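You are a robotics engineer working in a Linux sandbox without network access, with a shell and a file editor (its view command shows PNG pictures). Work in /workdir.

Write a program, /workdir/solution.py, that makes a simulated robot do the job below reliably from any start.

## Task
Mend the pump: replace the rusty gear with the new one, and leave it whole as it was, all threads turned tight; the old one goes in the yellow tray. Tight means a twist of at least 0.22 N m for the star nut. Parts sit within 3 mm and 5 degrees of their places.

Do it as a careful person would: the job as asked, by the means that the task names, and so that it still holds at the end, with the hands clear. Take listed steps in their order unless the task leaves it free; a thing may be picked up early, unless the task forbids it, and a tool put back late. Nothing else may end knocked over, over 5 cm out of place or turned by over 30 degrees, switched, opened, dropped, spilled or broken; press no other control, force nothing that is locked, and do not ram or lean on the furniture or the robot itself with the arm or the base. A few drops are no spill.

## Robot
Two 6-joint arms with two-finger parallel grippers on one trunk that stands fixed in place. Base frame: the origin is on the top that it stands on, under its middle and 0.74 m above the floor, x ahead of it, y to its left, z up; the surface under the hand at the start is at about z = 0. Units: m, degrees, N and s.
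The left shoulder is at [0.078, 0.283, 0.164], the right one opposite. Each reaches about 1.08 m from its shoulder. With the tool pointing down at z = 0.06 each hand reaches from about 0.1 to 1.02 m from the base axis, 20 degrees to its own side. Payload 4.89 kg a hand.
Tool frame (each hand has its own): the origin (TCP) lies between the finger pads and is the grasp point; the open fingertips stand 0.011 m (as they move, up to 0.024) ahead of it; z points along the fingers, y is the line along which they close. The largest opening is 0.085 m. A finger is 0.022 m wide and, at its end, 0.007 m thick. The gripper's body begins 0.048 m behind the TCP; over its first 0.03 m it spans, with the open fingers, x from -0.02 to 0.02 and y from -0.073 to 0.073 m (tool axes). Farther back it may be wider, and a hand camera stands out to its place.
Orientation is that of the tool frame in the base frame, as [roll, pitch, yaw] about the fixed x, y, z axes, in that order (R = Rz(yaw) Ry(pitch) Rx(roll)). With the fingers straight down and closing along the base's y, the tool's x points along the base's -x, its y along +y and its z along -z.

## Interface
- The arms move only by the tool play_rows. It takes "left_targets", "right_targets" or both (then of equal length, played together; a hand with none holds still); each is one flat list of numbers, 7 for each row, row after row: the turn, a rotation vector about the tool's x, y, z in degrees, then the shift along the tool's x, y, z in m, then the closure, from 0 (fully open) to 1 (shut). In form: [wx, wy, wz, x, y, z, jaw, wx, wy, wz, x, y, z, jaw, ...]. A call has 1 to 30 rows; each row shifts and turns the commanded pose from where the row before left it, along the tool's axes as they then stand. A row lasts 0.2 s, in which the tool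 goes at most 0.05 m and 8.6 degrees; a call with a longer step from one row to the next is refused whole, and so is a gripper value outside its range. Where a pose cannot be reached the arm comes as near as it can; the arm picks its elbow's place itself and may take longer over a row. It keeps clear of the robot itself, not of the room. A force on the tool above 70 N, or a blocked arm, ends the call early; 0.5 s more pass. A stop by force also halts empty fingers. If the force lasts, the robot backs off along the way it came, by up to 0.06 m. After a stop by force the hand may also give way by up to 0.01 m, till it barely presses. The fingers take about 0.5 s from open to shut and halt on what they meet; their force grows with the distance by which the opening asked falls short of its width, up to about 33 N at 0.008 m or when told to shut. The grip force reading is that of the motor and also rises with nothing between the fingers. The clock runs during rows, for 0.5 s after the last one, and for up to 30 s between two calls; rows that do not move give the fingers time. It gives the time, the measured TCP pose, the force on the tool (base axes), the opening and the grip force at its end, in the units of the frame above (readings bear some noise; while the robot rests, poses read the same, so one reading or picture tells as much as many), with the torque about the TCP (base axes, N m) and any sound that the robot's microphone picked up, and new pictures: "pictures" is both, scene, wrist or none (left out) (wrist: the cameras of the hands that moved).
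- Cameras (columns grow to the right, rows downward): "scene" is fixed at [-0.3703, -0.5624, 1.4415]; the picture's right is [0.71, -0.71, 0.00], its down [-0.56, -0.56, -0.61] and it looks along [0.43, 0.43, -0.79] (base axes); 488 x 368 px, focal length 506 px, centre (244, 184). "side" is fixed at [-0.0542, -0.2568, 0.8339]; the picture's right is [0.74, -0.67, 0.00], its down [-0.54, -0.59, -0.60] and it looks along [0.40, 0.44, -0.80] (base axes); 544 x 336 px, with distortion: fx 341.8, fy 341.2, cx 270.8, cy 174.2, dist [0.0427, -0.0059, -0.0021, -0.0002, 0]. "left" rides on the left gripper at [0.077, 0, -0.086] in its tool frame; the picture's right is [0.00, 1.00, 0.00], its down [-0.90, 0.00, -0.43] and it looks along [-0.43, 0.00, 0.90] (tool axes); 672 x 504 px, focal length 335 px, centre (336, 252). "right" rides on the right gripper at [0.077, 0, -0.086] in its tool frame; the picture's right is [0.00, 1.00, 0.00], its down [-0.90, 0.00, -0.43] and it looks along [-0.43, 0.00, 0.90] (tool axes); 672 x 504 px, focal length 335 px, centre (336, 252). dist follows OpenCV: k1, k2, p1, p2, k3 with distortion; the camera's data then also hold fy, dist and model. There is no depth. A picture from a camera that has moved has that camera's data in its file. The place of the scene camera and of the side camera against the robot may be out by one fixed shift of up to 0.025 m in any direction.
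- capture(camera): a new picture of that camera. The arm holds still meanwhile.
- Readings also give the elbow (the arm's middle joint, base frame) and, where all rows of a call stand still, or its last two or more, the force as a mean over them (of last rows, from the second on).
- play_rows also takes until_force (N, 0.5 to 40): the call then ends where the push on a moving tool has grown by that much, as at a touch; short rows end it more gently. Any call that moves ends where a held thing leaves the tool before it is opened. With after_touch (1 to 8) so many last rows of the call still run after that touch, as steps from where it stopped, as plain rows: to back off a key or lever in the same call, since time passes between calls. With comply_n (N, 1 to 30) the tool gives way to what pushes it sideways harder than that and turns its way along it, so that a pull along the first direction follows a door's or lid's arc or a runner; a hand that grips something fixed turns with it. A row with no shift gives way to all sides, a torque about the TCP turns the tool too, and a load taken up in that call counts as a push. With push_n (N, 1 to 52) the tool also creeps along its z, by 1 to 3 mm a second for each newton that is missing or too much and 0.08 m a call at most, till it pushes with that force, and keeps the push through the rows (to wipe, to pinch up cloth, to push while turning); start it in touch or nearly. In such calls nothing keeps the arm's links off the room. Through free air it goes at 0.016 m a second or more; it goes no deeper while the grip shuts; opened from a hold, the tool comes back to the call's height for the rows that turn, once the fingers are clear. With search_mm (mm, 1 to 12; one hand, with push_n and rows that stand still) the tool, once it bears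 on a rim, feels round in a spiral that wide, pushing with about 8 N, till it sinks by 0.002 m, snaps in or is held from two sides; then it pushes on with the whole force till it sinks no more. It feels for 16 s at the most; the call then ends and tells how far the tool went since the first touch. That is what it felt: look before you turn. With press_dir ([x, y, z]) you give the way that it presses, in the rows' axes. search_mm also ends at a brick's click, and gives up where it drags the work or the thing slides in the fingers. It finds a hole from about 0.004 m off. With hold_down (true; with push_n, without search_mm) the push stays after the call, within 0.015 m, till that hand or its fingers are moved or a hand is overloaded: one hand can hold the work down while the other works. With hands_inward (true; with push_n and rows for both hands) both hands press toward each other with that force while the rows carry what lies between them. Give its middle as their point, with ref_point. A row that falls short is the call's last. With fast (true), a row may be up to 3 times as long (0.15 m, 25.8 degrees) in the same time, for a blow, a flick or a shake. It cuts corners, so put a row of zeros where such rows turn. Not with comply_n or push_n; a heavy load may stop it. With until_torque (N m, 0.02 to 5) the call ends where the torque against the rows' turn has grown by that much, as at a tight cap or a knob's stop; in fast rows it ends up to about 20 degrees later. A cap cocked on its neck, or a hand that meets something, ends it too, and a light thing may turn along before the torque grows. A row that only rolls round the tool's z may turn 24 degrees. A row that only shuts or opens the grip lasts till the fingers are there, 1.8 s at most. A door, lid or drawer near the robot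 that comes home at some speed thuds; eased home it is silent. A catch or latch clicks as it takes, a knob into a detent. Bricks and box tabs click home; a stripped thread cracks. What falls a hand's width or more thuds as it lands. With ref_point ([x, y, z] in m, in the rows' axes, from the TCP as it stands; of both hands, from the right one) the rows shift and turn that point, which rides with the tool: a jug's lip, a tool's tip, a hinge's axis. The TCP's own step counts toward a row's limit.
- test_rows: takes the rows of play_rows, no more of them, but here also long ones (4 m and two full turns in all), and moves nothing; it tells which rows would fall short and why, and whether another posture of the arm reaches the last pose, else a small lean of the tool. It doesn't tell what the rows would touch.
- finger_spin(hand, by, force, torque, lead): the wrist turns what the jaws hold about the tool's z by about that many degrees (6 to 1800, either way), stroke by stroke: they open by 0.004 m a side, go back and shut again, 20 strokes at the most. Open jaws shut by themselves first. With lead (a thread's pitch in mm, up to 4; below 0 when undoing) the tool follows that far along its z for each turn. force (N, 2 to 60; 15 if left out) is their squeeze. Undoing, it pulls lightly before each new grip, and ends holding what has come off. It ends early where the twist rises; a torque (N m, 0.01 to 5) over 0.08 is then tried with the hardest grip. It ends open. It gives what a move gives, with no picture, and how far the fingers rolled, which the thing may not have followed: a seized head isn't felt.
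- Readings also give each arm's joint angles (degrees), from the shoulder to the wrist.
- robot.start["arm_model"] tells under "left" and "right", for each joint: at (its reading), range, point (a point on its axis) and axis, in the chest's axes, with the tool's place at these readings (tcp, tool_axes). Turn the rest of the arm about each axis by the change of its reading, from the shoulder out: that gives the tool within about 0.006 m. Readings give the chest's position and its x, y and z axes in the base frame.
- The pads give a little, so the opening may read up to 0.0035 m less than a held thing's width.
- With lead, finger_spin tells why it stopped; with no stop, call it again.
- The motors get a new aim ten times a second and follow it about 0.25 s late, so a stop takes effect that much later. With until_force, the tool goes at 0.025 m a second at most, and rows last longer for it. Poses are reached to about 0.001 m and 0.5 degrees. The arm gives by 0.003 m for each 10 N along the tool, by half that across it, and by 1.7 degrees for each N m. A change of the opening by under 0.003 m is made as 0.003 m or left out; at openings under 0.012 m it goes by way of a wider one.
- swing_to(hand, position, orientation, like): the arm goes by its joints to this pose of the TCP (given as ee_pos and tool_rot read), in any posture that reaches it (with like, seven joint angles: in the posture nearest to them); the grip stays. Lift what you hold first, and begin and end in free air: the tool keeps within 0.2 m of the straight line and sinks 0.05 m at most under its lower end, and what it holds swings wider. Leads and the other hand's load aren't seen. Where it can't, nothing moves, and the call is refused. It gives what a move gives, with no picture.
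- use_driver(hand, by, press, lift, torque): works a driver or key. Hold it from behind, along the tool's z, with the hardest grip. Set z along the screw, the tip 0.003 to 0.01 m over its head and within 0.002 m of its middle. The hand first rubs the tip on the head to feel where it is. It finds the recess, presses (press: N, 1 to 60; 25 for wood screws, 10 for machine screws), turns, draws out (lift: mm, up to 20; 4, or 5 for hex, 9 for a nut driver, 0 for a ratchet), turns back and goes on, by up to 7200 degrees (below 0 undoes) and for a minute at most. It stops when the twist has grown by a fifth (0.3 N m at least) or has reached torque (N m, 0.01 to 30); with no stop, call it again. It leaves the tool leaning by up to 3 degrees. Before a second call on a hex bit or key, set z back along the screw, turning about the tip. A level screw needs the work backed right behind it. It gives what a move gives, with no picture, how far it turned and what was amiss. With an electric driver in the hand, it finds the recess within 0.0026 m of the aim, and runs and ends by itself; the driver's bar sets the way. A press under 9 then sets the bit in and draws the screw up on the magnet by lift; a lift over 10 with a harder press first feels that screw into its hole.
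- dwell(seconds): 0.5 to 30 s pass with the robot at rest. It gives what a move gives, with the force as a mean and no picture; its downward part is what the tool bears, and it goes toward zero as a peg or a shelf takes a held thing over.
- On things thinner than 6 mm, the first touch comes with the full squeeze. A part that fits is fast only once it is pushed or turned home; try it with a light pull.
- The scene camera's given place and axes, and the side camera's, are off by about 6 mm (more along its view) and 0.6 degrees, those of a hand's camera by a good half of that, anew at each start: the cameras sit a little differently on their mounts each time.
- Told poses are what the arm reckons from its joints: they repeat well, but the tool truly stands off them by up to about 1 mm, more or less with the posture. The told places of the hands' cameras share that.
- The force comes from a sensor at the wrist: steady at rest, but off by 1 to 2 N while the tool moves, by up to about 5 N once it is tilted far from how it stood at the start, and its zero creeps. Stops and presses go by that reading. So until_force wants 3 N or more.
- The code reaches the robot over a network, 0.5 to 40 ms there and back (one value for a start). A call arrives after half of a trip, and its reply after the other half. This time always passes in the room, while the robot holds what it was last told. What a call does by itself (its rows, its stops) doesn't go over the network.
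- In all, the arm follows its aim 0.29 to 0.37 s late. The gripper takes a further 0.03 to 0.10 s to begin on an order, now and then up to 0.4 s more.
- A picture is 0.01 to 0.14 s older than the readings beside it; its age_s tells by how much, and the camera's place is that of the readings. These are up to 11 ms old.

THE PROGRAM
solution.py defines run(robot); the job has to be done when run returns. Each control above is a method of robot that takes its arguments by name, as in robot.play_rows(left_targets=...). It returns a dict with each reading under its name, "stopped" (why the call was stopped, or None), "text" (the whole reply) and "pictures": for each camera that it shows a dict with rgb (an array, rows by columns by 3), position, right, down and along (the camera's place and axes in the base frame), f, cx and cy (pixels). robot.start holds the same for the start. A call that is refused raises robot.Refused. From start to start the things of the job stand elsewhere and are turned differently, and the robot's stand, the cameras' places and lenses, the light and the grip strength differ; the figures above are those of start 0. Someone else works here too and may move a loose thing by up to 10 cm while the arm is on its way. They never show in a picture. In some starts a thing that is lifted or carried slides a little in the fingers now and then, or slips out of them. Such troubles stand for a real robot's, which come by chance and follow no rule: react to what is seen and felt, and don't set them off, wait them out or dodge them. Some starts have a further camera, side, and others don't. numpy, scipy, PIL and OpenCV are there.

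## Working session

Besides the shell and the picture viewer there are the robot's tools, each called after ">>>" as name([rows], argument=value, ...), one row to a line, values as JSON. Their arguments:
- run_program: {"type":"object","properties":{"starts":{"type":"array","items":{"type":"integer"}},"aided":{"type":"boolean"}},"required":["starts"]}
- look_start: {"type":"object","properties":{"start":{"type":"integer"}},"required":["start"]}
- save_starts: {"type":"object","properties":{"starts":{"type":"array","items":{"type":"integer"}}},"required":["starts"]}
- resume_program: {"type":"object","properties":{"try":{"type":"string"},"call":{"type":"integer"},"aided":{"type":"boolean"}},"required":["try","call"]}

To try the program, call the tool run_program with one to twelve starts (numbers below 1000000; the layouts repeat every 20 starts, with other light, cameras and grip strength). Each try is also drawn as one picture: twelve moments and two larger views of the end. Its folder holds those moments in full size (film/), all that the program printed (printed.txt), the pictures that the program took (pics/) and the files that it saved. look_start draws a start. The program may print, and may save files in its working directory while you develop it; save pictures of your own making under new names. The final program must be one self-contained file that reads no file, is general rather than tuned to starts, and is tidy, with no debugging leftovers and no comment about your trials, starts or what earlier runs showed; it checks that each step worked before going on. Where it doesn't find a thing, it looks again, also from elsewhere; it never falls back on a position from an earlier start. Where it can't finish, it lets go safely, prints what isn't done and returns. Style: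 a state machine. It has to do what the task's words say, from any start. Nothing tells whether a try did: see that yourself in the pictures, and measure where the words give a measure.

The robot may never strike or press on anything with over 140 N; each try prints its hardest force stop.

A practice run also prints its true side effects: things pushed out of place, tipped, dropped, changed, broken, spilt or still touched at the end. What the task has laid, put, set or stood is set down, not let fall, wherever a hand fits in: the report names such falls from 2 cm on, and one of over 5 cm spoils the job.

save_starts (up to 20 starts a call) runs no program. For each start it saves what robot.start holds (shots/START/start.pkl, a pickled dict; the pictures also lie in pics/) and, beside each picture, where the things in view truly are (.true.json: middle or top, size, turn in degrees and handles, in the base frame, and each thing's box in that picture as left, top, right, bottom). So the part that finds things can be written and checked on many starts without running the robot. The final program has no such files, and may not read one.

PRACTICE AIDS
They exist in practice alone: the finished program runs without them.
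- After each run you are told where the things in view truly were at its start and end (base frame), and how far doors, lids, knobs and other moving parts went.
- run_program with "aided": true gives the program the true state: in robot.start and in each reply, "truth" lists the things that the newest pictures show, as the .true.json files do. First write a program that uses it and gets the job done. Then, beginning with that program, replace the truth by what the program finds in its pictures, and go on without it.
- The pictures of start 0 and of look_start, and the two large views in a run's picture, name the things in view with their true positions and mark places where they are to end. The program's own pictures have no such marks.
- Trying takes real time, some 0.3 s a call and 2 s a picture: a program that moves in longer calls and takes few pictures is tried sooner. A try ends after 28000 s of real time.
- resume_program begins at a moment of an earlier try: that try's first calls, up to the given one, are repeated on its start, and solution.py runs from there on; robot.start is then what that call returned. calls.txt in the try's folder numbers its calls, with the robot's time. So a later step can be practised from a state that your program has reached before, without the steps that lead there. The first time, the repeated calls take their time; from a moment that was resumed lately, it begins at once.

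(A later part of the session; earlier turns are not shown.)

View /workdir/v/m.png

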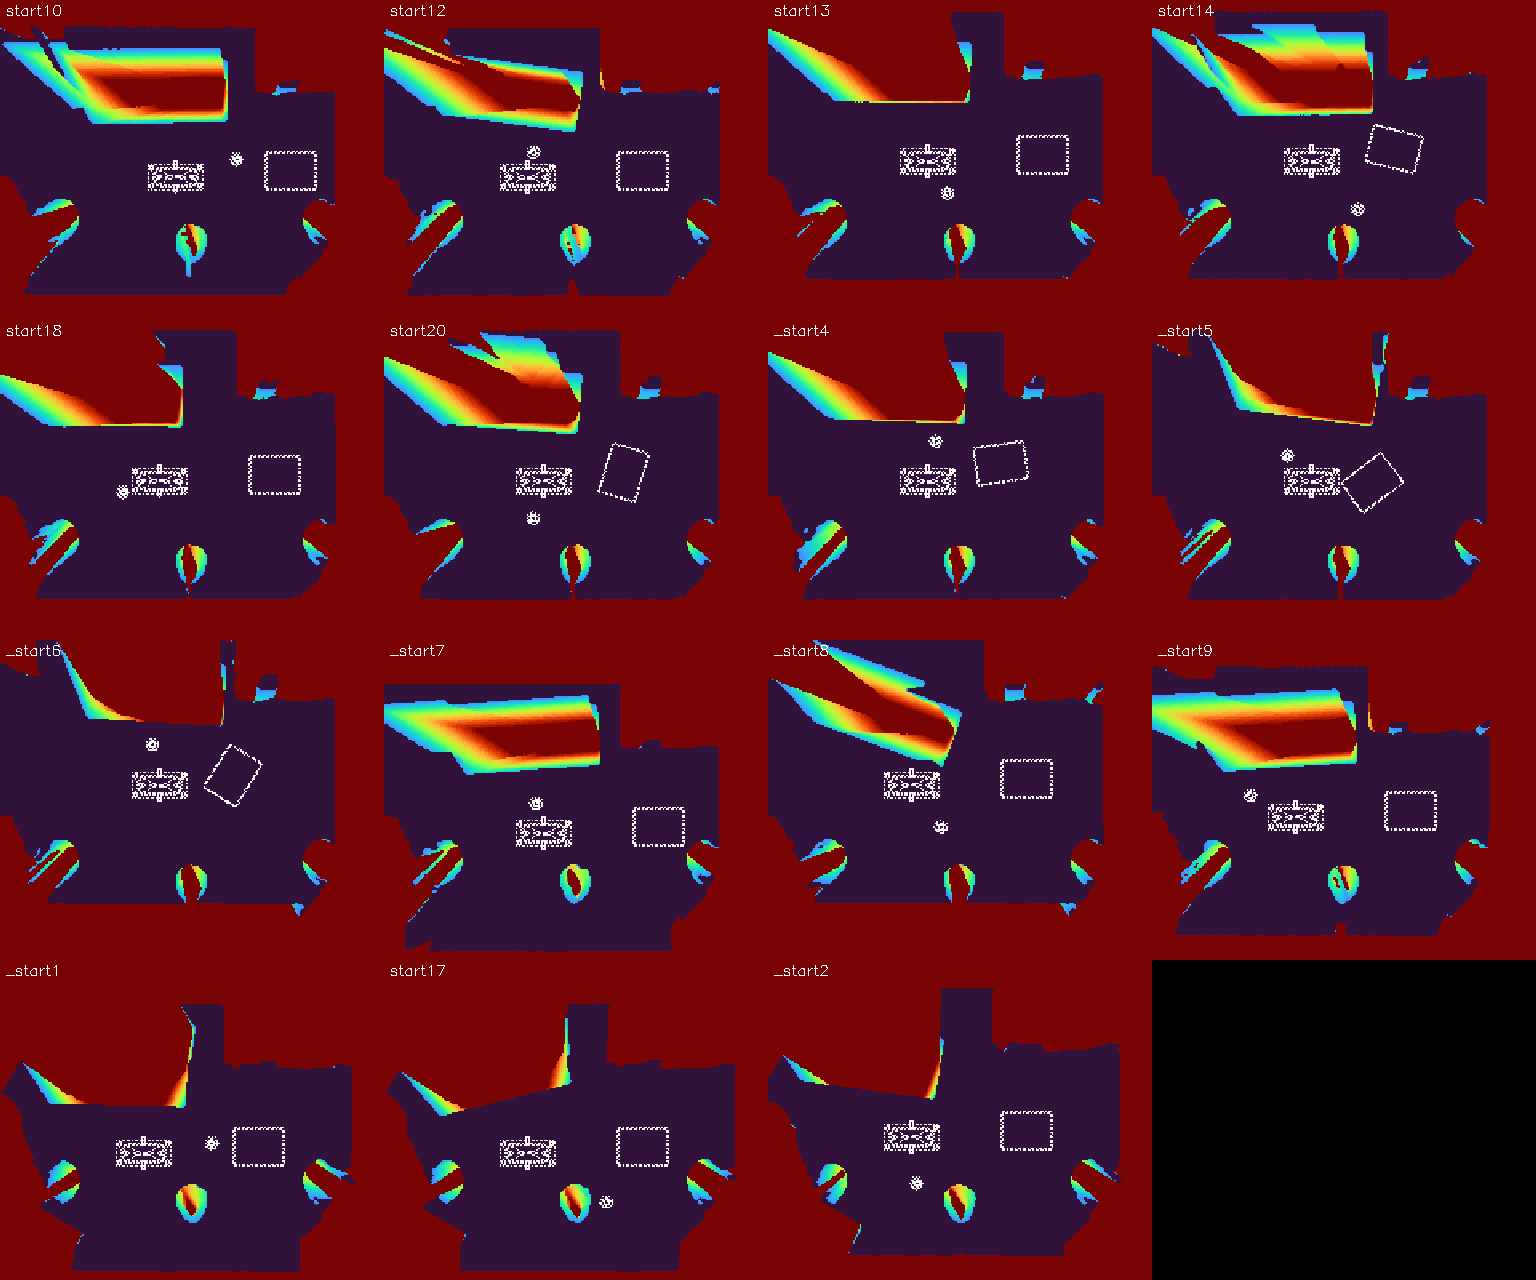

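```bash
cd /workdir; ls; wc -l src/*; cat src/a_head.py src/b_parts.py
```

```text
dev
pics
runs
shots
solution.py
src
start0
v
   83 src/a_head.py
  159 src/b_parts.py
  312 src/c_vision.py
   48 src/d_room.py
  153 src/e_arm.py
  755 total
"""Mend the gear pump with the right hand and its camera.

The pump is stripped (star nuts, cover, bearing plate), the rusty gear goes into the tray, the new
gear takes its place, and the pump is closed again and tightened.  Every part is found by fitting
its edges to the hand camera's pictures; every contact is made under a force guard.

Lengths are metres and angles degrees, except in the drawings of the parts, which are in mm.
Poses are 4 x 4 matrices in the base frame.
"""
import itertools
import math
import re
from functools import cached_property

import cv2
import numpy as np
from scipy import ndimage
from scipy.spatial.transform import Rotation

MM = 0.001


# ---------------------------------------------------------------------------------------- poses

def frame(rotation=np.eye(3), position=(0, 0, 0)):
    pose = np.eye(4)
    pose[:3, :3], pose[:3, 3] = rotation, position
    return pose


def turn(axis, angle):
    return frame(Rotation.from_euler(axis, angle, degrees=True).as_matrix())


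def shift(x=0.0, y=0.0, z=0.0):
    return frame(position=(x, y, z))


def level(x, y, z, yaw):
    return shift(x, y, z) @ turn('z', yaw)


def nudge(step):
    """The pose that shifts by step[:3] and turns by the rotation vector step[3:6]."""
    return frame(Rotation.from_rotvec(step[3:6], degrees=True).as_matrix(), step[:3])


def invert(pose):
    return frame(pose[:3, :3].T, -pose[:3, :3].T @ pose[:3, 3])


def apply(pose, points):
    return points @ pose[:3, :3].T + pose[:3, 3]


def rotation_vector(rotation):
    return Rotation.from_matrix(rotation).as_rotvec(degrees=True)


def wrap(angle, period=360.0):
    return (angle + period / 2) % period - period / 2


def yaw_of(pose):
    return math.degrees(math.atan2(pose[1, 0] - pose[0, 1], pose[0, 0] + pose[1, 1]))


def tilt_of(pose):
    return math.degrees(math.acos(np.clip(pose[2, 2], -1, 1)))


def apart(a, b):
    """Distance between two poses as seen from above."""
    return float(np.linalg.norm(a[:2, 3] - b[:2, 3]))


DOWN = turn('y', 180)


def hand_pose(x, y, z, yaw, tilt=0.0):
    """Fingers down; a tilt of CAMERA_TILT makes the camera look straight down instead."""
    return level(x, y, z, yaw) @ DOWN @ turn('y', tilt)


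# ---------------------------------------------------------------------------------------- parts

def circle(radius, x=0.0, y=0.0, corners=48, phase=0.0):
    angle = np.linspace(0, 2 * np.pi, corners, endpoint=False) + math.radians(phase)
    return np.stack([x + radius * np.cos(angle), y + radius * np.sin(angle)], 1)


def oblong(length, width, radius):
    arcs = []
    for quarter, (x, y) in enumerate([(1, 1), (-1, 1), (-1, -1), (1, -1)]):
        arc = np.roll(circle(radius, x * (length / 2 - radius), y * (width / 2 - radius)), -12 * quarter, 0)
        arcs.append(arc[:13])
    return np.vstack(arcs)


def star():
    ring = circle(1.0, corners=96)
    return ring * (17.88 + 2.5 * np.cos(6 * np.arctan2(ring[:, 1], ring[:, 0])))[:, None]


def teeth():
    flank = [(13.9, 2.65), (18.0, 1.9), (20.3, 0.75)]
    tooth = np.array([(r, -half, 0) for r, half in flank] + [(r, half, 0) for r, half in flank[::-1]])
    return np.vstack([apply(turn('z', 30 * k), tooth)[:, :2] for k in range(12)])


class Prism:
    """A counter-clockwise outline drawn up from z0 to z1; `edges` names the rims that show well."""
    CELL = 0.5

    def __init__(self, outline, z0, z1, edges='top foot', hole=False):
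        self.outline, self.z0, self.z1 = np.array(outline, float), z0, z1
        self.edges, self.hole = edges, hole

    def moved(self, x, z):
        return Prism(self.outline + (x, 0), self.z0 + z, self.z1 + z, self.edges, self.hole)

    @cached_property
    def _field(self):
        corner = self.outline.min(0) - 4
        size = np.ceil((self.outline.max(0) + 4 - corner) / self.CELL).astype(int)
        inside = np.zeros(size[::-1], np.uint8)
        cv2.fillPoly(inside, [np.round((self.outline - corner) / self.CELL * 16).astype(np.int32)], 1, shift=4)
        field = ndimage.distance_transform_edt(1 - inside) - ndimage.distance_transform_edt(inside)
        return corner, size, field * self.CELL

    def distance(self, points):
        """Signed distance of points from the prism, in mm."""
        corner, size, field = self._field
        cell = (points[:, :2] - corner) / self.CELL
        index = np.clip(np.round(cell), 0, size - 1).astype(int)
        side = field[index[:, 1], index[:, 0]] + np.linalg.norm(cell - index, axis=1) * self.CELL
        cap = np.maximum(self.z0 - points[:, 2], points[:, 2] - self.z1)
        outside = np.hypot(np.maximum(side, 0), np.maximum(cap, 0))
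        return outside + np.minimum(np.maximum(side, cap), 0)

    def rim(self, z, spacing):
        """Points along the outline at a height, and the directions in which it runs there."""
        loop = np.vstack([self.outline, self.outline[:1]])
        run = np.r_[0, np.cumsum(np.linalg.norm(np.diff(loop, axis=0), axis=1))]
        at = np.linspace(0, run[-1], max(16, int(run[-1] / spacing)), endpoint=False)

        def along(s):
            s = s % run[-1]
            return np.stack([np.interp(s, run, loop[:, 0]), np.interp(s, run, loop[:, 1]), z + 0 * s], 1)

        way = along(at + 0.4) - along(at - 0.4)
        return along(at), way / np.linalg.norm(way, axis=1, keepdims=True)


class Shape:
    """A rigid part: its solid, its edges, and spots (x, y, z, colour) that tell it from others."""

    def __init__(self, prisms, spots=(), period=360, spacing=2.5):
        self.prisms, self.period = prisms, period
        self.spots = [(np.array(spot[:3]) * MM, spot[3]) for spot in spots]
        points, ways, caps, walls, skin = [], [], [], [], []
        for prism in prisms:
            for name, z, up in (('top', prism.z1, 1), ('foot', prism.z0, -1)):
                rim, way = prism.rim(z, spacing)
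                skin.append(prism.rim(z, 8.0)[0])
                if name in prism.edges:
                    points.append(rim)
                    ways.append(way)
                    caps.append(np.tile([0, 0, up], (len(rim), 1)))
                    walls.append(np.cross(way, [0, 0, -1 if prism.hole else 1]))
        self.points, self.ways = np.vstack(points) * MM, np.vstack(ways)
        self.caps, self.walls = np.vstack(caps), np.vstack(walls)
        self.skin = np.vstack(skin) * MM
        self.height = self.skin[:, 2].max()
        self.radius = np.linalg.norm(self.skin[:, :2], axis=1).max()

    def distance(self, points):
        """Signed distance of points, given in the part's frame, from its solid."""
        points = points / MM
        nearest = np.full(len(points), np.inf)
        for prism in self.prisms:
            distance = prism.distance(points)
            nearest = np.maximum(nearest, -distance) if prism.hole else np.minimum(nearest, distance)
        return nearest * MM

    def visible(self, eye):
        """Which edge points show from a place given in the part's frame."""
        sight = eye - self.points
        sight /= np.linalg.norm(sight, axis=1, keepdims=True)
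        facing = np.maximum((sight * self.caps).sum(1), (sight * self.walls).sum(1) - 0.1) > 0.05
        steps = np.r_[1.5, 3:20:2, 22:110:4] * MM
        rays = self.points[facing, None] + sight[facing, None] * steps[:, None]
        facing[facing] = self.distance(rays.reshape(-1, 3)).reshape(-1, len(steps)).min(1) > -0.45 * MM
        return facing


STUD, AXLE = 51, 18
ARROW = [(-1, -2.5), (13.3, -2.5), (13.3, -7.8), (25, 0), (13.3, 7.8), (13.3, 2.5), (-1, 2.5)]


def ring_of_spots(radius, z, colour, count=6):
    return [(x, y, z, colour) for x, y in circle(radius, corners=count)]


def gear_shape(colour):
    return Shape([Prism(teeth(), 0.4, 19.6), Prism(circle(9), 0, 38.5, ''), Prism(circle(7.55), 38.5, 40, 'top')],
                 [(0, 0, 40, colour)] + ring_of_spots(12, 20, colour), period=30, spacing=1.3)


NUT = Shape([Prism(circle(8), 0, 9, ''), Prism(star(), 9, 22), Prism(circle(4.5), -1, 22, 'top', True)],
            [(0, 0, 22, 'any')] + ring_of_spots(12, 22, 'dark'), period=60, spacing=1.5)
PLATE = Shape([Prism(oblong(130, 58, 16), 0, 10)]
              + [Prism(circle(r, x), -1, 10, 'top', True)
                 for r, x in ((4.75, STUD), (4.75, -STUD), (9.7, AXLE), (9.7, -AXLE))],
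              [(0, 0, 10, 'yellow')] + [(x, y, 10, 'yellow') for x in (-48, 0, 48) for y in (-19, 19)], period=180)
COVER = Shape([Prism(oblong(130, 58, 16), 0, 18), Prism(ARROW, 17, 18, 'top')]
              + [Prism(circle(r, x), -1, 18, 'top', True) for r, x in ((4.9, STUD), (4.9, -STUD), (6.9, -AXLE))],
              [(15, 0, 18, 'red'), (6, 0, 18, 'red')] + [(x, y, 18, 'grey') for x in (-26, 0, 26) for y in (-19, 19)])
NEW_GEAR, OLD_GEAR = gear_shape('grey'), gear_shape('rust')
TRAY = Shape([Prism(oblong(160, 120, 8), 0, 25), Prism(oblong(154, 114, 5), 4, 26, '', True)],
             [(x, y, 4, 'yellow') for x in (-58, 0, 58) for y in (-38, 38)],
             period=180, spacing=4)

HOUSING = [Prism(oblong(170, 80, 3), 0, 12, ''), Prism(oblong(124, 52, 14), 12, 50, ''),
           *[Prism(circle(7.1, x, y, 6, 30), 12, 17.4, 'top') for x in (74, -74) for y in (28, -28)],
           *[Prism(oblong(12, 24, 1) + (0, y), 24, 36, '') for y in (37, -37)]]
OPEN_PUMP = Shape([*HOUSING, *[Prism(circle(21.4, x), 30, 50, 'top', True) for x in (AXLE, -AXLE)],
                   *[Prism(circle(4, x), 50, 86, '') for x in (STUD, -STUD)],
                   *[Prism(circle(3, x), 86, 87, 'top') for x in (STUD, -STUD)],
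                   Prism(circle(3.5, AXLE), 30, 45, 'top'), Prism(circle(17, -AXLE), 30, 50, ''),
                   Prism(circle(9, -AXLE), 50, 70, ''), Prism(circle(6, -AXLE), 70, 95, ''),
                   Prism(circle(4.75, -AXLE), 95, 96, 'top')], spacing=2)
DRIVE_GEAR = Shape([Prism(teeth(), 0, 19.6, 'top'), Prism(circle(9), 20, 40, ''), Prism(circle(6), 40, 66, '')],
                   period=30, spacing=1.3)
WHOLE_PUMP = Shape([*HOUSING, Prism(oblong(130, 58, 16), 50, 78, 'top'), Prism(ARROW, 77, 78, 'top'),
                    Prism(circle(6, -AXLE), 78, 96, ''),
                    *[Prism(circle(21, x), 84, 100, '') for x in (STUD, -STUD)],
                    *[Prism(circle(4.45, x), 90, 100, 'top', True) for x in (STUD, -STUD)]],
                   [(15, 0, 78, 'red'), (6, 0, 78, 'red')]
                   + [(x, y, 78, 'grey') for x in (-12, 12) for y in (-20, 20)]
                   + [(x, y, 100, 'dark') for x in (STUD, -STUD) for y in (-11, 11)], spacing=2)
```

```bash
cd /workdir; cat src/c_vision.py
```

```text
# --------------------------------------------------------------------------------------- vision

CAMERA_TILT = 25.5
CAMERA_MOUNT = shift(0.077, 0, -0.0863) @ turn('y', -CAMERA_TILT) @ turn('z', 90)


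def fingertip(width):
    """How far the fingertips stand ahead of the TCP at an opening."""
    return float(np.interp(width, [0, 0.017, 0.038, 0.06, 0.0853], [0.0239, 0.024, 0.0225, 0.0186, 0.0105]))


def finger_links(width):
    """One finger as convex links, each between two sections (half depth, inner y, outer y, z)."""
    y, z = width / 2, fingertip(width)
    sections = [(0.011, y, y + 0.0075, z), (0.0115, y, y + 0.0105, z - 0.02), (0.014, y, y + 0.017, z - 0.036),
                (0.02, y - 0.002, y + 0.033, z - 0.043), (0.02, min(y, 0.03), max(y + 0.034, 0.066), -0.05)]
    return [np.array([(side * x, edge, z) for x, *edges, z in pair for side in (-1, 1) for edge in edges])
            for pair in zip(sections, sections[1:])]


def sample(image, uv, blend=cv2.INTER_LINEAR):
    """The image's values at any array of pixel positions."""
    flat = uv.reshape(-1, 2).astype(np.float32)
    padded = np.vstack([flat, np.zeros((-len(flat) % 1024, 2), np.float32)]).reshape(-1, 1024, 2)
    if not len(padded):
        return np.zeros(uv.shape[:-1] + image.shape[2:], image.dtype)
    values = cv2.remap(image, padded, None, blend).reshape(-1, *image.shape[2:])
    return values[:len(flat)].reshape(uv.shape[:-1] + image.shape[2:])


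class Camera:
    """What is learnt about the hand camera: how it sits on the tool and how it sees the bench."""

    def __init__(self):
        self.mount = CAMERA_MOUNT
        self.bench_hue = None


class View:
    """One picture of the hand camera, with the tool's pose and opening at that moment."""

    def __init__(self, picture, tool, width, camera):
        self.rgb, self.focal = picture['rgb'], picture['f']
        self.centre = np.array([picture['cx'], picture['cy']]) - 0.5
        self.tool, self.width, self.camera = tool, width, camera

    @property
    def eye(self):
        return self.tool @ self.camera.mount

    def pixels(self, points):
        """Pixel positions of points given in the camera's frame."""
        return points[..., :2] / np.maximum(points[..., 2:], 1e-3) * self.focal + self.centre

    def project(self, points):
        return self.pixels(apply(invert(self.eye), points))

    def paint(self, mask, points, value):
        """Fill the convex outline of points given in the camera's frame."""
        outline = cv2.convexHull(np.clip(self.pixels(points), -5000, 5000).astype(np.int32))
        cv2.fillConvexPoly(mask, outline, value)

    @cached_property
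    def framed(self):
        mask = np.zeros(self.rgb.shape[:2], np.uint8)
        mask[4:-34, 4:-4] = 1
        return mask

    @cached_property
    def clear(self):
        """Mask of the pixels that the fingers leave free."""
        mask = self.framed.copy()
        for link, side in itertools.product(finger_links(self.width), (1, -1)):
            self.paint(mask, apply(invert(self.camera.mount), link * (1, side, 1)), 0)
        return cv2.erode(mask, np.ones((9, 9), np.uint8))

    def shows(self, points):
        """Which points, given in the camera's frame, are in the picture and not behind a finger."""
        uv = self.pixels(points)
        between = np.abs(apply(self.camera.mount, points)[..., 1]) < self.width / 2 + 0.0015
        return np.where(between, sample(self.framed, uv, cv2.INTER_NEAREST),
                        sample(self.clear, uv, cv2.INTER_NEAREST)) > 0

    @cached_property
    def smooth(self):
        return cv2.GaussianBlur(self.rgb.astype(np.float32), (0, 0), 0.7)

    @cached_property
    def tone(self):
        """Red and blue against green, and brightness, on a log scale on which the bench is zero."""
        log = np.log(cv2.GaussianBlur(self.rgb.astype(np.float32), (0, 0), 1.2) + 8)
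        tone = np.dstack([log[..., 0] - log[..., 1], log[..., 2] - log[..., 1], log.mean(2)])
        seen = tone[::4, ::4][self.clear[::4, ::4] > 0]
        hue = self.camera.bench_hue
        if hue is None:
            counts, red, blue = np.histogram2d(seen[:, 0], seen[:, 1], np.arange(-1, 1, 0.02))
            i, j = np.unravel_index(ndimage.gaussian_filter(counts, 1.5).argmax(), counts.shape)
            hue = self.camera.bench_hue = np.array([red[i], blue[j]]) + 0.01
        bench = np.r_[hue, np.median(seen[:, 2])]
        for _ in range(3):
            near = np.linalg.norm(seen[:, :2] - bench[:2], axis=1) < 0.08
            if near.mean() > 0.05:
                bench = np.median(seen[near], axis=0)
        return tone - bench.astype(np.float32)

    @cached_property
    def colours(self):
        red, blue, light = self.tone.transpose(2, 0, 1)
        masks = {'any': np.ones(red.shape, bool),
                 'bench': (np.hypot(red, blue) < 0.1) & (light > -1.1),
                 'grey': (blue > 0.08) & (blue < 0.65) & (red > 0) & (red < 0.45) & (light > -0.75),
                 'dark': (blue > 0.08) & (red > 0) & (red < 0.5) & (light < -0.2),
                 'yellow': (blue < -0.15) & (red > 0.1) & (red < 0.75),
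                 'red': (red > 0.55) & (blue > 0),
                 'rust': (red > 0.5) & (blue > -0.45) & (blue < 0.3)}
        return {name: mask.astype(np.uint8) for name, mask in masks.items()}

    @cached_property
    def _tensor(self):
        log = np.log(self.smooth + 30)
        dx, dy = (cv2.Sobel(log, cv2.CV_32F, *order) / 8 for order in ((1, 0), (0, 1)))
        return np.dstack([(dx * dx - dy * dy).sum(2), 2 * (dx * dy).sum(2), (dx * dx + dy * dy).sum(2)])

    def edge_field(self, blur):
        """Each pixel's edge as a vector of twice its angle, of a length that saturates at 1."""
        tensor = cv2.GaussianBlur(self._tensor, (0, 0), blur)
        return tensor[..., :2] / (tensor[..., 2:] + 0.03 ** 2)

    def normals(self, points, ways):
        """Pixel positions of edge points (camera's frame) and the edges' normals in the picture."""
        uv = self.pixels(points)
        run = self.pixels(points + ways * 0.0005) - uv
        run /= np.linalg.norm(run, axis=-1, keepdims=True) + 1e-9
        return uv, run[..., ::-1] * (1, -1)

    def agreement(self, field, points, ways):
        """For each edge point, from -1 to 1, how well the picture has an edge that runs its way."""
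        uv, normal = self.normals(points, ways)
        seen = sample(field, uv)
        x, y = normal[..., 0], normal[..., 1]
        return seen[..., 0] * (x * x - y * y) + seen[..., 1] * 2 * x * y

    def edges_of(self, shape, pose):
        """Indices of the edge points that show, for a pose in the camera's frame."""
        return np.flatnonzero(shape.visible(invert(pose)[:3, 3]) & self.shows(apply(pose, shape.points)))

    def nearest_edges(self, uv, normal, reach):
        """Offsets, along the normals, of the best edges within `reach` pixels, and where there is one."""
        offsets = np.arange(-reach - 1, reach + 1.01, 0.5)
        profile = sample(self.smooth, uv[:, None] + offsets[:, None] * normal[:, None], cv2.INTER_CUBIC)
        slope = np.linalg.norm(profile[:, 2:] - profile[:, :-2], axis=2)
        before, here, after = slope[:, :-2], slope[:, 1:-1], slope[:, 2:]
        offsets = offsets[2:-2]
        peaks = (here >= before) & (here >= after) & (here > 3)
        best = (np.sqrt(here) * peaks * np.exp(-0.5 * (offsets / reach) ** 2 * 2)).argmax(1)
        a, b, c, found = (array[np.arange(len(best)), best] for array in (before, here, after, peaks))
        return offsets[best] + 0.25 * (a - c) / np.minimum(a - 2 * b + c, -1e-6), found, b


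def fit(views, shape, place, sigma, reaches):
    """Least-squares fit of a shape's edges to pictures.

    place(x, view) is the shape's pose in the camera's frame; x starts at zero, and sigma is how far
    each of its entries is expected to stray.  The search for edges narrows through `reaches` (pixels).
    """
    sigma = np.array(sigma, float)
    x = np.zeros(len(sigma))
    for stage, reach in enumerate(reaches):
        if stage % 3 == 0:
            shown = [view.edges_of(shape, place(x * sigma, view)) for view in views]
        errors, slopes, weights = [], [], []
        for view, index in zip(views, shown):
            pose, points = place(x * sigma, view), shape.points[index]
            uv, normal = view.normals(apply(pose, points), shape.ways[index] @ pose[:3, :3].T)
            offset, found, strength = view.nearest_edges(uv, normal, reach)
            moves = [view.pixels(apply(place((x + 0.01 * unit) * sigma, view), points)) - uv for unit in np.eye(len(x))]
            errors.append(offset[found])
            slopes.append((np.array(moves) * normal).sum(2).T[found] * 100)
            weights.append(strength[found] / (strength[found] + 6))
        errors, slopes, weights = map(np.concatenate, (errors, slopes, weights))
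        step = np.zeros(len(x))
        for _ in range(5):
            weight = weights / (1 + ((errors - slopes @ step) / max(0.35, reach / 4)) ** 2)
            normal_matrix = slopes.T @ (slopes * weight[:, None]) + np.eye(len(x))
            step = np.linalg.solve(normal_matrix, slopes.T @ (weight * errors) - x)
        x += step
    return x * sigma


def likeness(view, shape, pose):
    """How well, up to 1, a picture shows a shape at a pose: by its edges, if its colours are there."""
    pose = invert(view.eye) @ pose
    index = view.edges_of(shape, pose)
    if len(index) < 0.4 * shape.visible(invert(pose)[:3, 3]).sum() or len(index) < 15:
        return 0.0
    points, ways = apply(pose, shape.points[index]), shape.ways[index] @ pose[:3, :3].T
    offset, found, _ = view.nearest_edges(*view.normals(points, ways), 2.5)
    sharp = found * np.exp(-0.5 * (offset / 1.0) ** 2)
    edges = float(np.mean(sharp * np.clip(1.5 * view.agreement(view.edge_field(0.3), points, ways), 0, 1)))
    spots = [(apply(pose, spot), colour) for spot, colour in shape.spots if colour != 'any']
    hits = [sample(view.colours[colour], view.pixels(spot), cv2.INTER_NEAREST)
            for spot, colour in spots if view.shows(spot)]
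    return edges * min(1.0, float(np.mean(hits)) / 0.6) if hits else edges


SLIDING = [0.005, 0.005, 0.0003, 0.1, 0.1, 5]


def refine(views, shape, pose, sigma=SLIDING, reaches=(5, 3, 2, 2, 1.5, 1.5)):
    """The pose near a given one that fits best; sigma is along and about the base's axes."""
    middle = apply(pose, np.array([0, 0, shape.height / 2]))

    def moved(x):
        return shift(*middle) @ nudge(x) @ shift(*-middle) @ pose

    return moved(fit(views, shape, lambda x, view: invert(view.eye) @ moved(x), sigma, reaches))


def search(view, shape, rest, centre, radius, count=4):
    """The likeliest poses of a shape that lies like `rest`, at any yaw, within a radius of a place."""
    to_camera = invert(view.eye)
    anchor, colour = shape.spots[0]
    anchor = apply(rest, anchor)
    pixel = max(view.eye[2, 3] - anchor[2], 0.1) / view.focal
    cell = max(1.6 * pixel, shape.radius / 28, 0.001)
    field = view.edge_field(0.65 * cell / pixel)
    span = np.arange(-radius, radius, cell)
    places = np.stack(np.broadcast_arrays(span[:, None] + centre[0], span + centre[1], anchor[2]), -1).reshape(-1, 3)
    seen = apply(to_camera, places)
    keep = view.shows(seen) & (sample(view.colours[colour], view.pixels(seen), cv2.INTER_NEAREST) > 0)
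    places, seen = places[keep], seen[keep]
    period = shape.period if abs(rest[2, 2]) > 0.99 else 360
    tops = np.flatnonzero(shape.visible(apply(invert(rest), anchor + (0, 0, 0.4))))
    tops = tops[np.random.default_rng(0).permutation(len(tops))[:90]]
    hits = []
    for yaw in np.linspace(0, period, max(4, int(math.radians(period) * shape.radius / cell / 1.5)), endpoint=False):
        lying = turn('z', yaw) @ shift(*-anchor) @ rest
        rotated = frame(to_camera[:3, :3]) @ lying
        alive, misses = np.arange(len(places)), np.zeros(len(places))
        for spot, colour in shape.spots[1:]:
            uv = view.pixels(seen[alive] + apply(rotated, spot))
            hidden = sample(view.clear, uv, cv2.INTER_NEAREST) == 0
            misses[alive] += np.where(hidden, 0.5, 1 - sample(view.colours[colour], uv, cv2.INTER_NEAREST))
            alive = alive[misses[alive] <= 0.35 * len(shape.spots)]
        points, ways = apply(rotated, shape.points[tops]), shape.ways[tops] @ rotated[:3, :3].T
        for used, kept in ((24, 400), (90, 12)):
            score = view.agreement(field, seen[alive, None] + points[:used], ways[:used]).mean(1)
            best = np.argsort(-score)[:kept]
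            alive, score = alive[best], score[best]
        hits += [(value, shift(*places[k]) @ lying) for k, value in zip(alive, score)]
    poses = []
    for _, pose in sorted(hits, key=lambda hit: -hit[0]):
        if len(poses) < count and all(apart(pose, other) > 0.4 * shape.radius for other in poses):
            poses.append(pose)
    return poses


def detect(view, shape, centre, radius, rest=np.eye(4)):
    """(likeness, pose) of all that looks like the shape in a picture, the best first."""
    poses = [refine([view], shape, pose, reaches=(5, 3, 2, 1.5)) for pose in search(view, shape, rest, centre, radius)]
    return sorted(((likeness(view, shape, pose), pose) for pose in poses), key=lambda hit: -hit[0])


def calibrate(views, pump):
    """Fit the pump's pose and the camera's seat on the tool together; returns the pump's pose."""
    camera = views[0].camera
    mount = camera.mount

    def place(x, view):
        return invert(view.tool @ mount @ nudge(x[6:])) @ pump @ nudge(x[:6])

    sigma = [0.008, 0.008, 0.001, 0.05, 0.05, 2] + [0.004, 0.004, 0.008] + [0.3] * 3
    x = fit(views, WHOLE_PUMP, place, sigma, (14, 10, 7, 5, 3, 2, 2, 1.5, 1.5))
    camera.mount = mount @ nudge(x[6:])
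    return pump @ nudge(x[:6])


def pose_in_hand(view, shape, held):
    """(likeness, pose in the tool's frame) of a part between the fingers that last sat at `held`.

    Flat pads let a part slide along the tool's x and z and pivot about y, and a round one turn.
    """
    to_camera = invert(view.camera.mount)
    pivot = shift(z=fingertip(view.width) - 0.008)

    def slid(pose, step):
        return pivot @ nudge(step) @ invert(pivot) @ pose

    def settle(start, sigma, reaches):
        pose = slid(start, fit([view], shape, lambda x, _: to_camera @ slid(start, x), sigma, reaches))
        return likeness(view, shape, view.tool @ pose), pose

    firm = settle(held, [0.002, 0.0005, 0.00005, 0.05, 0.05, 2], (3, 2, 1.5))
    if firm[0] > 0.55 and np.linalg.norm(firm[1][:3, 3] - held[:3, 3]) < 0.0004:
        return firm
    loose = [0.005, 0.0005, 0.005, 0.5, 8, 3]
    best = settle(held, loose, (6, 4, 3, 2, 1.5, 1.5))
    if best[0] < 0.7:
        index = view.edges_of(shape, to_camera @ held)[::2]
        slides = np.array(list(itertools.product(np.arange(-0.018, 0.019, 0.0015), [0],
                                                 np.arange(-0.006, 0.016, 0.0015))))
        field, starts = view.edge_field(3.0), []
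        for tilt in range(-36, 37, 3):
            tilted = slid(held, [0, 0, 0, 0, tilt, 0])
            points = apply(to_camera, apply(tilted, shape.points[index]) + slides[:, None])
            score = view.agreement(field, points, shape.ways[index] @ (to_camera @ tilted)[:3, :3].T).mean(1)
            starts.append((score.max(), shift(*slides[score.argmax()]) @ tilted))
        starts = [start for _, start in sorted(starts, key=lambda hit: -hit[0])[:4]]
        best = max([best] + [settle(start, loose, (6, 4, 3, 2, 1.5, 1.5)) for start in starts], key=lambda hit: hit[0])
    return best
```

```bash
cd /workdir; cat src/d_room.py src/e_arm.py; cat dev/off.py
```

```text
# ----------------------------------------------------------------------------------------- room

class Room:
    """Distances from everything fixed or unknown on the bench.

    Space is free where a camera's ray passed through it to the bare bench or to a known thing.
    """
    CELL, CORNER, SIZE, TALL = 0.005, np.array([-0.25, -0.6, 0.0]), np.array([200, 240, 90]), 0.3
    TRUNK = [((-0.1, 0.052), (-0.032, 0.032), (0.1, 0.17)), ((-0.25, 0.02), (-0.025, 0.025), (0.1, 0.45))]

    def __init__(self, views, things):
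        x, y, z = (self.CORNER[k] + self.CELL * np.arange(self.SIZE[k]) for k in range(3))
        heights = np.full(self.SIZE[:2], self.TALL)
        for view in views:
            bare = cv2.morphologyEx(view.colours['bench'], cv2.MORPH_OPEN, np.ones((5, 5), np.uint8))
            known = np.zeros_like(bare)
            for shape, pose in things:
                view.paint(known, apply(invert(view.eye) @ pose, shape.skin), 1)
            bare |= cv2.dilate(known, np.ones((9, 9), np.uint8))
            bare = cv2.morphologyEx(bare, cv2.MORPH_CLOSE, np.ones((5, 5), np.uint8)) & view.clear
            for height in np.arange(0, min(self.TALL, view.eye[2, 3] - 0.08), 0.01):
                cells = np.stack(np.broadcast_arrays(x[:, None], y, height), -1)
                free = sample(bare, view.project(cells), cv2.INTER_NEAREST) > 0
                heights[free] = np.minimum(heights[free], height)
        self.heights = ndimage.median_filter(heights, 3)
        solid = z < self.heights[..., None] - 1e-6
        for box in self.TRUNK:
            solid[np.ix_(*((axis >= low) & (axis <= high) for axis, (low, high) in zip((x, y, z), box)))] = True
        self.field = (ndimage.distance_transform_edt(~solid) * self.CELL - self.CELL / 2).astype(np.float32)

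    def distance(self, points):
        index = np.clip(np.round((points - self.CORNER) / self.CELL), 0, self.SIZE - 1).astype(int)
        return self.field[index[..., 0], index[..., 1], index[..., 2]]


def hand_points(width):
    """Points on the fingers, the gripper's body and the camera, in the tool's frame."""
    points = []
    for link in finger_links(width):
        for section in np.linspace(link[:4], link[4:], 3):
            outline = np.vstack([section, (section[:2] + section[2:]) / 2])
            points += [outline, outline * (1, -1, 1)]
    points.append(list(itertools.product((-0.02, 0.02), np.linspace(-0.073, 0.073, 11), (-0.05, -0.08))))
    points.append(list(itertools.product((0.05, 0.075, 0.1), (-0.025, 0, 0.025), (-0.075, -0.11))))
    points += [np.c_[circle(0.045, corners=12), np.full(12, z)] for z in (-0.09, -0.13, -0.17)]
    return np.vstack(points)


# ------------------------------------------------------------------------------------------ arm

OPEN = 0.085
SHUT = 0.0


class Slipped(Exception):
    """The held part has left the fingers."""


class Setback(Exception):
    """A step did not work this time."""


class Arm:
    """Moves one arm by poses in the base frame.

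    Rows count from the commanded pose, which is never told; it is tracked here, and the noisy
    poses that the arm reaches in free air are filtered into it.
    """
    LANDING = np.diag([0.00035 ** 2] * 3 + [0.0025 ** 2] * 3)
    SIDEWAYS, WRIST_RADIUS = 0.133, 0.055
    WRIST = np.array([(-0.1, 0, 0), (-0.1, -0.07, 0), (-0.1, -0.14, 0)])

    def __init__(self, robot, side):
        self.robot, self.side, self.reply = robot, side, robot.start
        self.base = np.array(robot.start['arm_model'][side]['point'][0][:2])
        self.opening = OPEN
        self.holding = None
        self.trust_reading()

    def read(self, name):
        return np.array(self.reply[f'{self.side}_{name}'], float)

    @property
    def pose(self):
        return frame(Rotation.from_euler('xyz', self.read('tool_rot'), degrees=True).as_matrix(), self.read('ee_pos'))

    @property
    def width(self):
        return float(self.read('gripper_width'))

    @property
    def torque(self):
        return float(self.read('moment')[2])

    def trust_reading(self):
        self.aim, self.doubt = self.pose, self.LANDING

    def bearing(self, pose):
        """The direction in which the arm stretches out for a pose; the wrist rolls 175 either way of it."""
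        x, y = pose[:2, 3] - self.base
        sideways = math.asin(min(1.0, self.SIDEWAYS / math.hypot(x, y)))
        return math.degrees(math.atan2(y, x) - (sideways if self.side == 'right' else -sideways))

    def heading(self, pose):
        """The tool's yaw, counted so that it is within the wrist's range."""
        return self.bearing(pose) + wrap(yaw_of(pose @ DOWN) - self.bearing(pose))

    def wrist_points(self, pose):
        return apply(turn('z', self.bearing(pose)), self.WRIST) + apply(pose, np.array([0, 0, -0.242]))

    def line(self, start, end, step, swivel=8.0):
        """Poses along the straight way from start (left out) to end."""
        first, last = self.heading(start), self.heading(end)
        upright = turn('z', -first)[:3, :3] @ start[:3, :3]
        lean = rotation_vector(turn('z', -last)[:3, :3] @ end[:3, :3] @ upright.T)
        way = end[:3, 3] - start[:3, 3]
        count = max(1, math.ceil(np.linalg.norm(way) / step),
                    math.ceil(math.hypot(last - first, np.linalg.norm(lean)) / swivel))
        return [level(*(start[:3, 3] + t * way), first + t * (last - first)) @ nudge(np.r_[0, 0, 0, t * lean])
                @ frame(upright) for t in np.arange(1, count + 1) / count]

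    def trace(self, waypoints, step, swivel=8.0):
        return [pose for start, end in zip([self.aim] + waypoints, waypoints)
                for pose in self.line(start, end, step, swivel)]

    @staticmethod
    def row(step, opening):
        return [*rotation_vector(step[:3, :3]), *step[:3, 3], min(1.0, max(0.0, 1 - opening / 0.086))]

    def rows(self, poses, opening):
        return [self.row(invert(a) @ b, opening) for a, b in zip([self.aim] + poses, poses)]

    def rest(self, opening, count=1):
        return [self.row(np.eye(4), opening)] * count

    def roll(self, yaw, rise, opening, per_row=24):
        """Rows that turn a downward tool about its axis while it rises."""
        count = math.ceil(abs(yaw) / per_row)
        return [self.row(level(0, 0, -rise / count, -yaw / count), opening)] * count

    def targets(self, rows):
        return {f'{self.side}_targets': [float(value) for row in rows for value in row]}

    def first_out_of_reach(self, waypoints):
        """Index of the first waypoint that the arm would fall short of, or None."""
        legs = [self.line(a, b, 1.0, 80) for a, b in zip([self.aim] + waypoints, waypoints)]
        owners = [k for k, leg in enumerate(legs) for _ in leg]
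        text = self.robot.test_rows(**self.targets(self.rows(sum(legs, []), self.opening)))['text']
        short = re.search(r'fall short: row (\d+)', text)
        return owners[int(short.group(1)) - 1] if short else None

    def play(self, rows, free=False, **guards):
        """Play rows; True if a guard stopped them.  `free` says that the tool ends touching nothing."""
        for first in range(0, len(rows), 30):
            batch, start = rows[first:first + 30], self.aim
            self.reply = self.robot.play_rows(**self.targets(batch), **guards)
            self.opening = (1 - batch[-1][6]) * 0.086
            for row in batch:
                self.aim = self.aim @ nudge(np.r_[row[3:6], row[:3]])
            way = self.aim[:3, 3] - start[:3, 3]
            spread = np.eye(6)
            spread[:3, 3:] = np.cross(way, np.eye(3))
            self.doubt = spread @ self.doubt @ spread.T + 0.02 * self.LANDING
            stopped = self.reply['stopped'] or ''
            if "row's line" in stopped:
                self.aim = shift(*(way * (way @ (self.pose - self.aim)[:3, 3]) / (way @ way))) @ self.aim
            elif stopped or 'push_n' in guards:
                self.trust_reading()
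            elif free and first + 30 >= len(rows):
                self._filter_landing()
            if self.holding and ('left the tool' in stopped or self.width < self.holding - 0.006):
                self.holding = None
                raise Slipped
            if stopped and 'asked' not in stopped and 'left the tool' not in stopped:
                raise Setback(stopped)
            if stopped:
                return True
        return False

    def _filter_landing(self):
        error = np.r_[(self.pose - self.aim)[:3, 3], np.radians(rotation_vector(self.pose[:3, :3] @ self.aim[:3, :3].T))]
        if np.linalg.norm(error[:3]) > 0.003:
            self.trust_reading()
            return
        gain = self.doubt @ np.linalg.inv(self.doubt + self.LANDING)
        change, self.doubt = gain @ error, self.doubt - gain @ self.doubt
        self.aim = frame(Rotation.from_rotvec(change[3:]).as_matrix() @ self.aim[:3, :3], self.aim[:3, 3] + change[:3])

    def move(self, *waypoints, opening=None):
        """Go through free air."""
        poses = self.trace(list(waypoints), 0.03 if self.holding else 0.045)
        self.play(self.rows(poses, self.opening if opening is None else opening), free=True)

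    def feel(self, target, force, step=0.0025):
        """Go slowly toward a pose; True if a touch of that force came first."""
        return self.play(self.rows(self.trace([target], step), self.opening), until_force=force)

    def grip(self, opening):
        self.play(self.rest(opening))

import sys, pickle, glob, time, os
import numpy as np, cv2
np.set_printoptions(precision=2, suppress=True, linewidth=170)
src=''.join(open(f).read() for f in sorted(glob.glob('/workdir/src/[a-y]_*.py')))
exec(compile(src,'sol','exec'))
def load(f,cam):
    d=pickle.load(open(f,'rb'))
    v=View(d['pic'],d['tool'] if 'tool' in d else frame(d['R'],d['p']),d.get('w',0.0853),cam); v.truth=d.get('truth') or []; v.name=f; v.d=d
    return v
def truth(views,name):
    for v in views:
        for t in v.truth:
            if t['name']==name: return t
def draw(view,items,mask=True,sc=1,img=None):
    im=cv2.resize(view.rgb,None,fx=sc,fy=sc,interpolation=cv2.INTER_CUBIC) if img is None else img
    if mask:
        cs,_=cv2.findContours(view.clear,cv2.RETR_LIST,cv2.CHAIN_APPROX_NONE); cv2.drawContours(im,[c*sc for c in cs],-1,(255,0,255),1)
    for shape,pose in items:
        p=invert(view.eye)@pose; i=view.edges_of(shape,p)
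        for u in view.pixels(apply(p,shape.points[i])): cv2.circle(im,tuple(np.round(((u+0.5)*sc-0.5)*16).astype(int)),10,(255,40,0) ,-1,cv2.LINE_AA,4)
    return im
def sheet(ims,cols,out='/workdir/v/m.png',sc=1):
    h=max(i.shape[0] for i in ims); w=max(i.shape[1] for i in ims)
    M=np.zeros((h*((len(ims)+cols-1)//cols),w*cols,3),np.uint8)
    for k,i in enumerate(ims): M[k//cols*h:k//cols*h+i.shape[0],k%cols*w:k%cols*w+i.shape[1]]=i
    cv2.imwrite(out,cv2.resize(M,None,fx=sc,fy=sc,interpolation=cv2.INTER_AREA)[...,::-1])
def xyw(p): return np.r_[p[:3,3]*1e3,yaw_of(p)]
```

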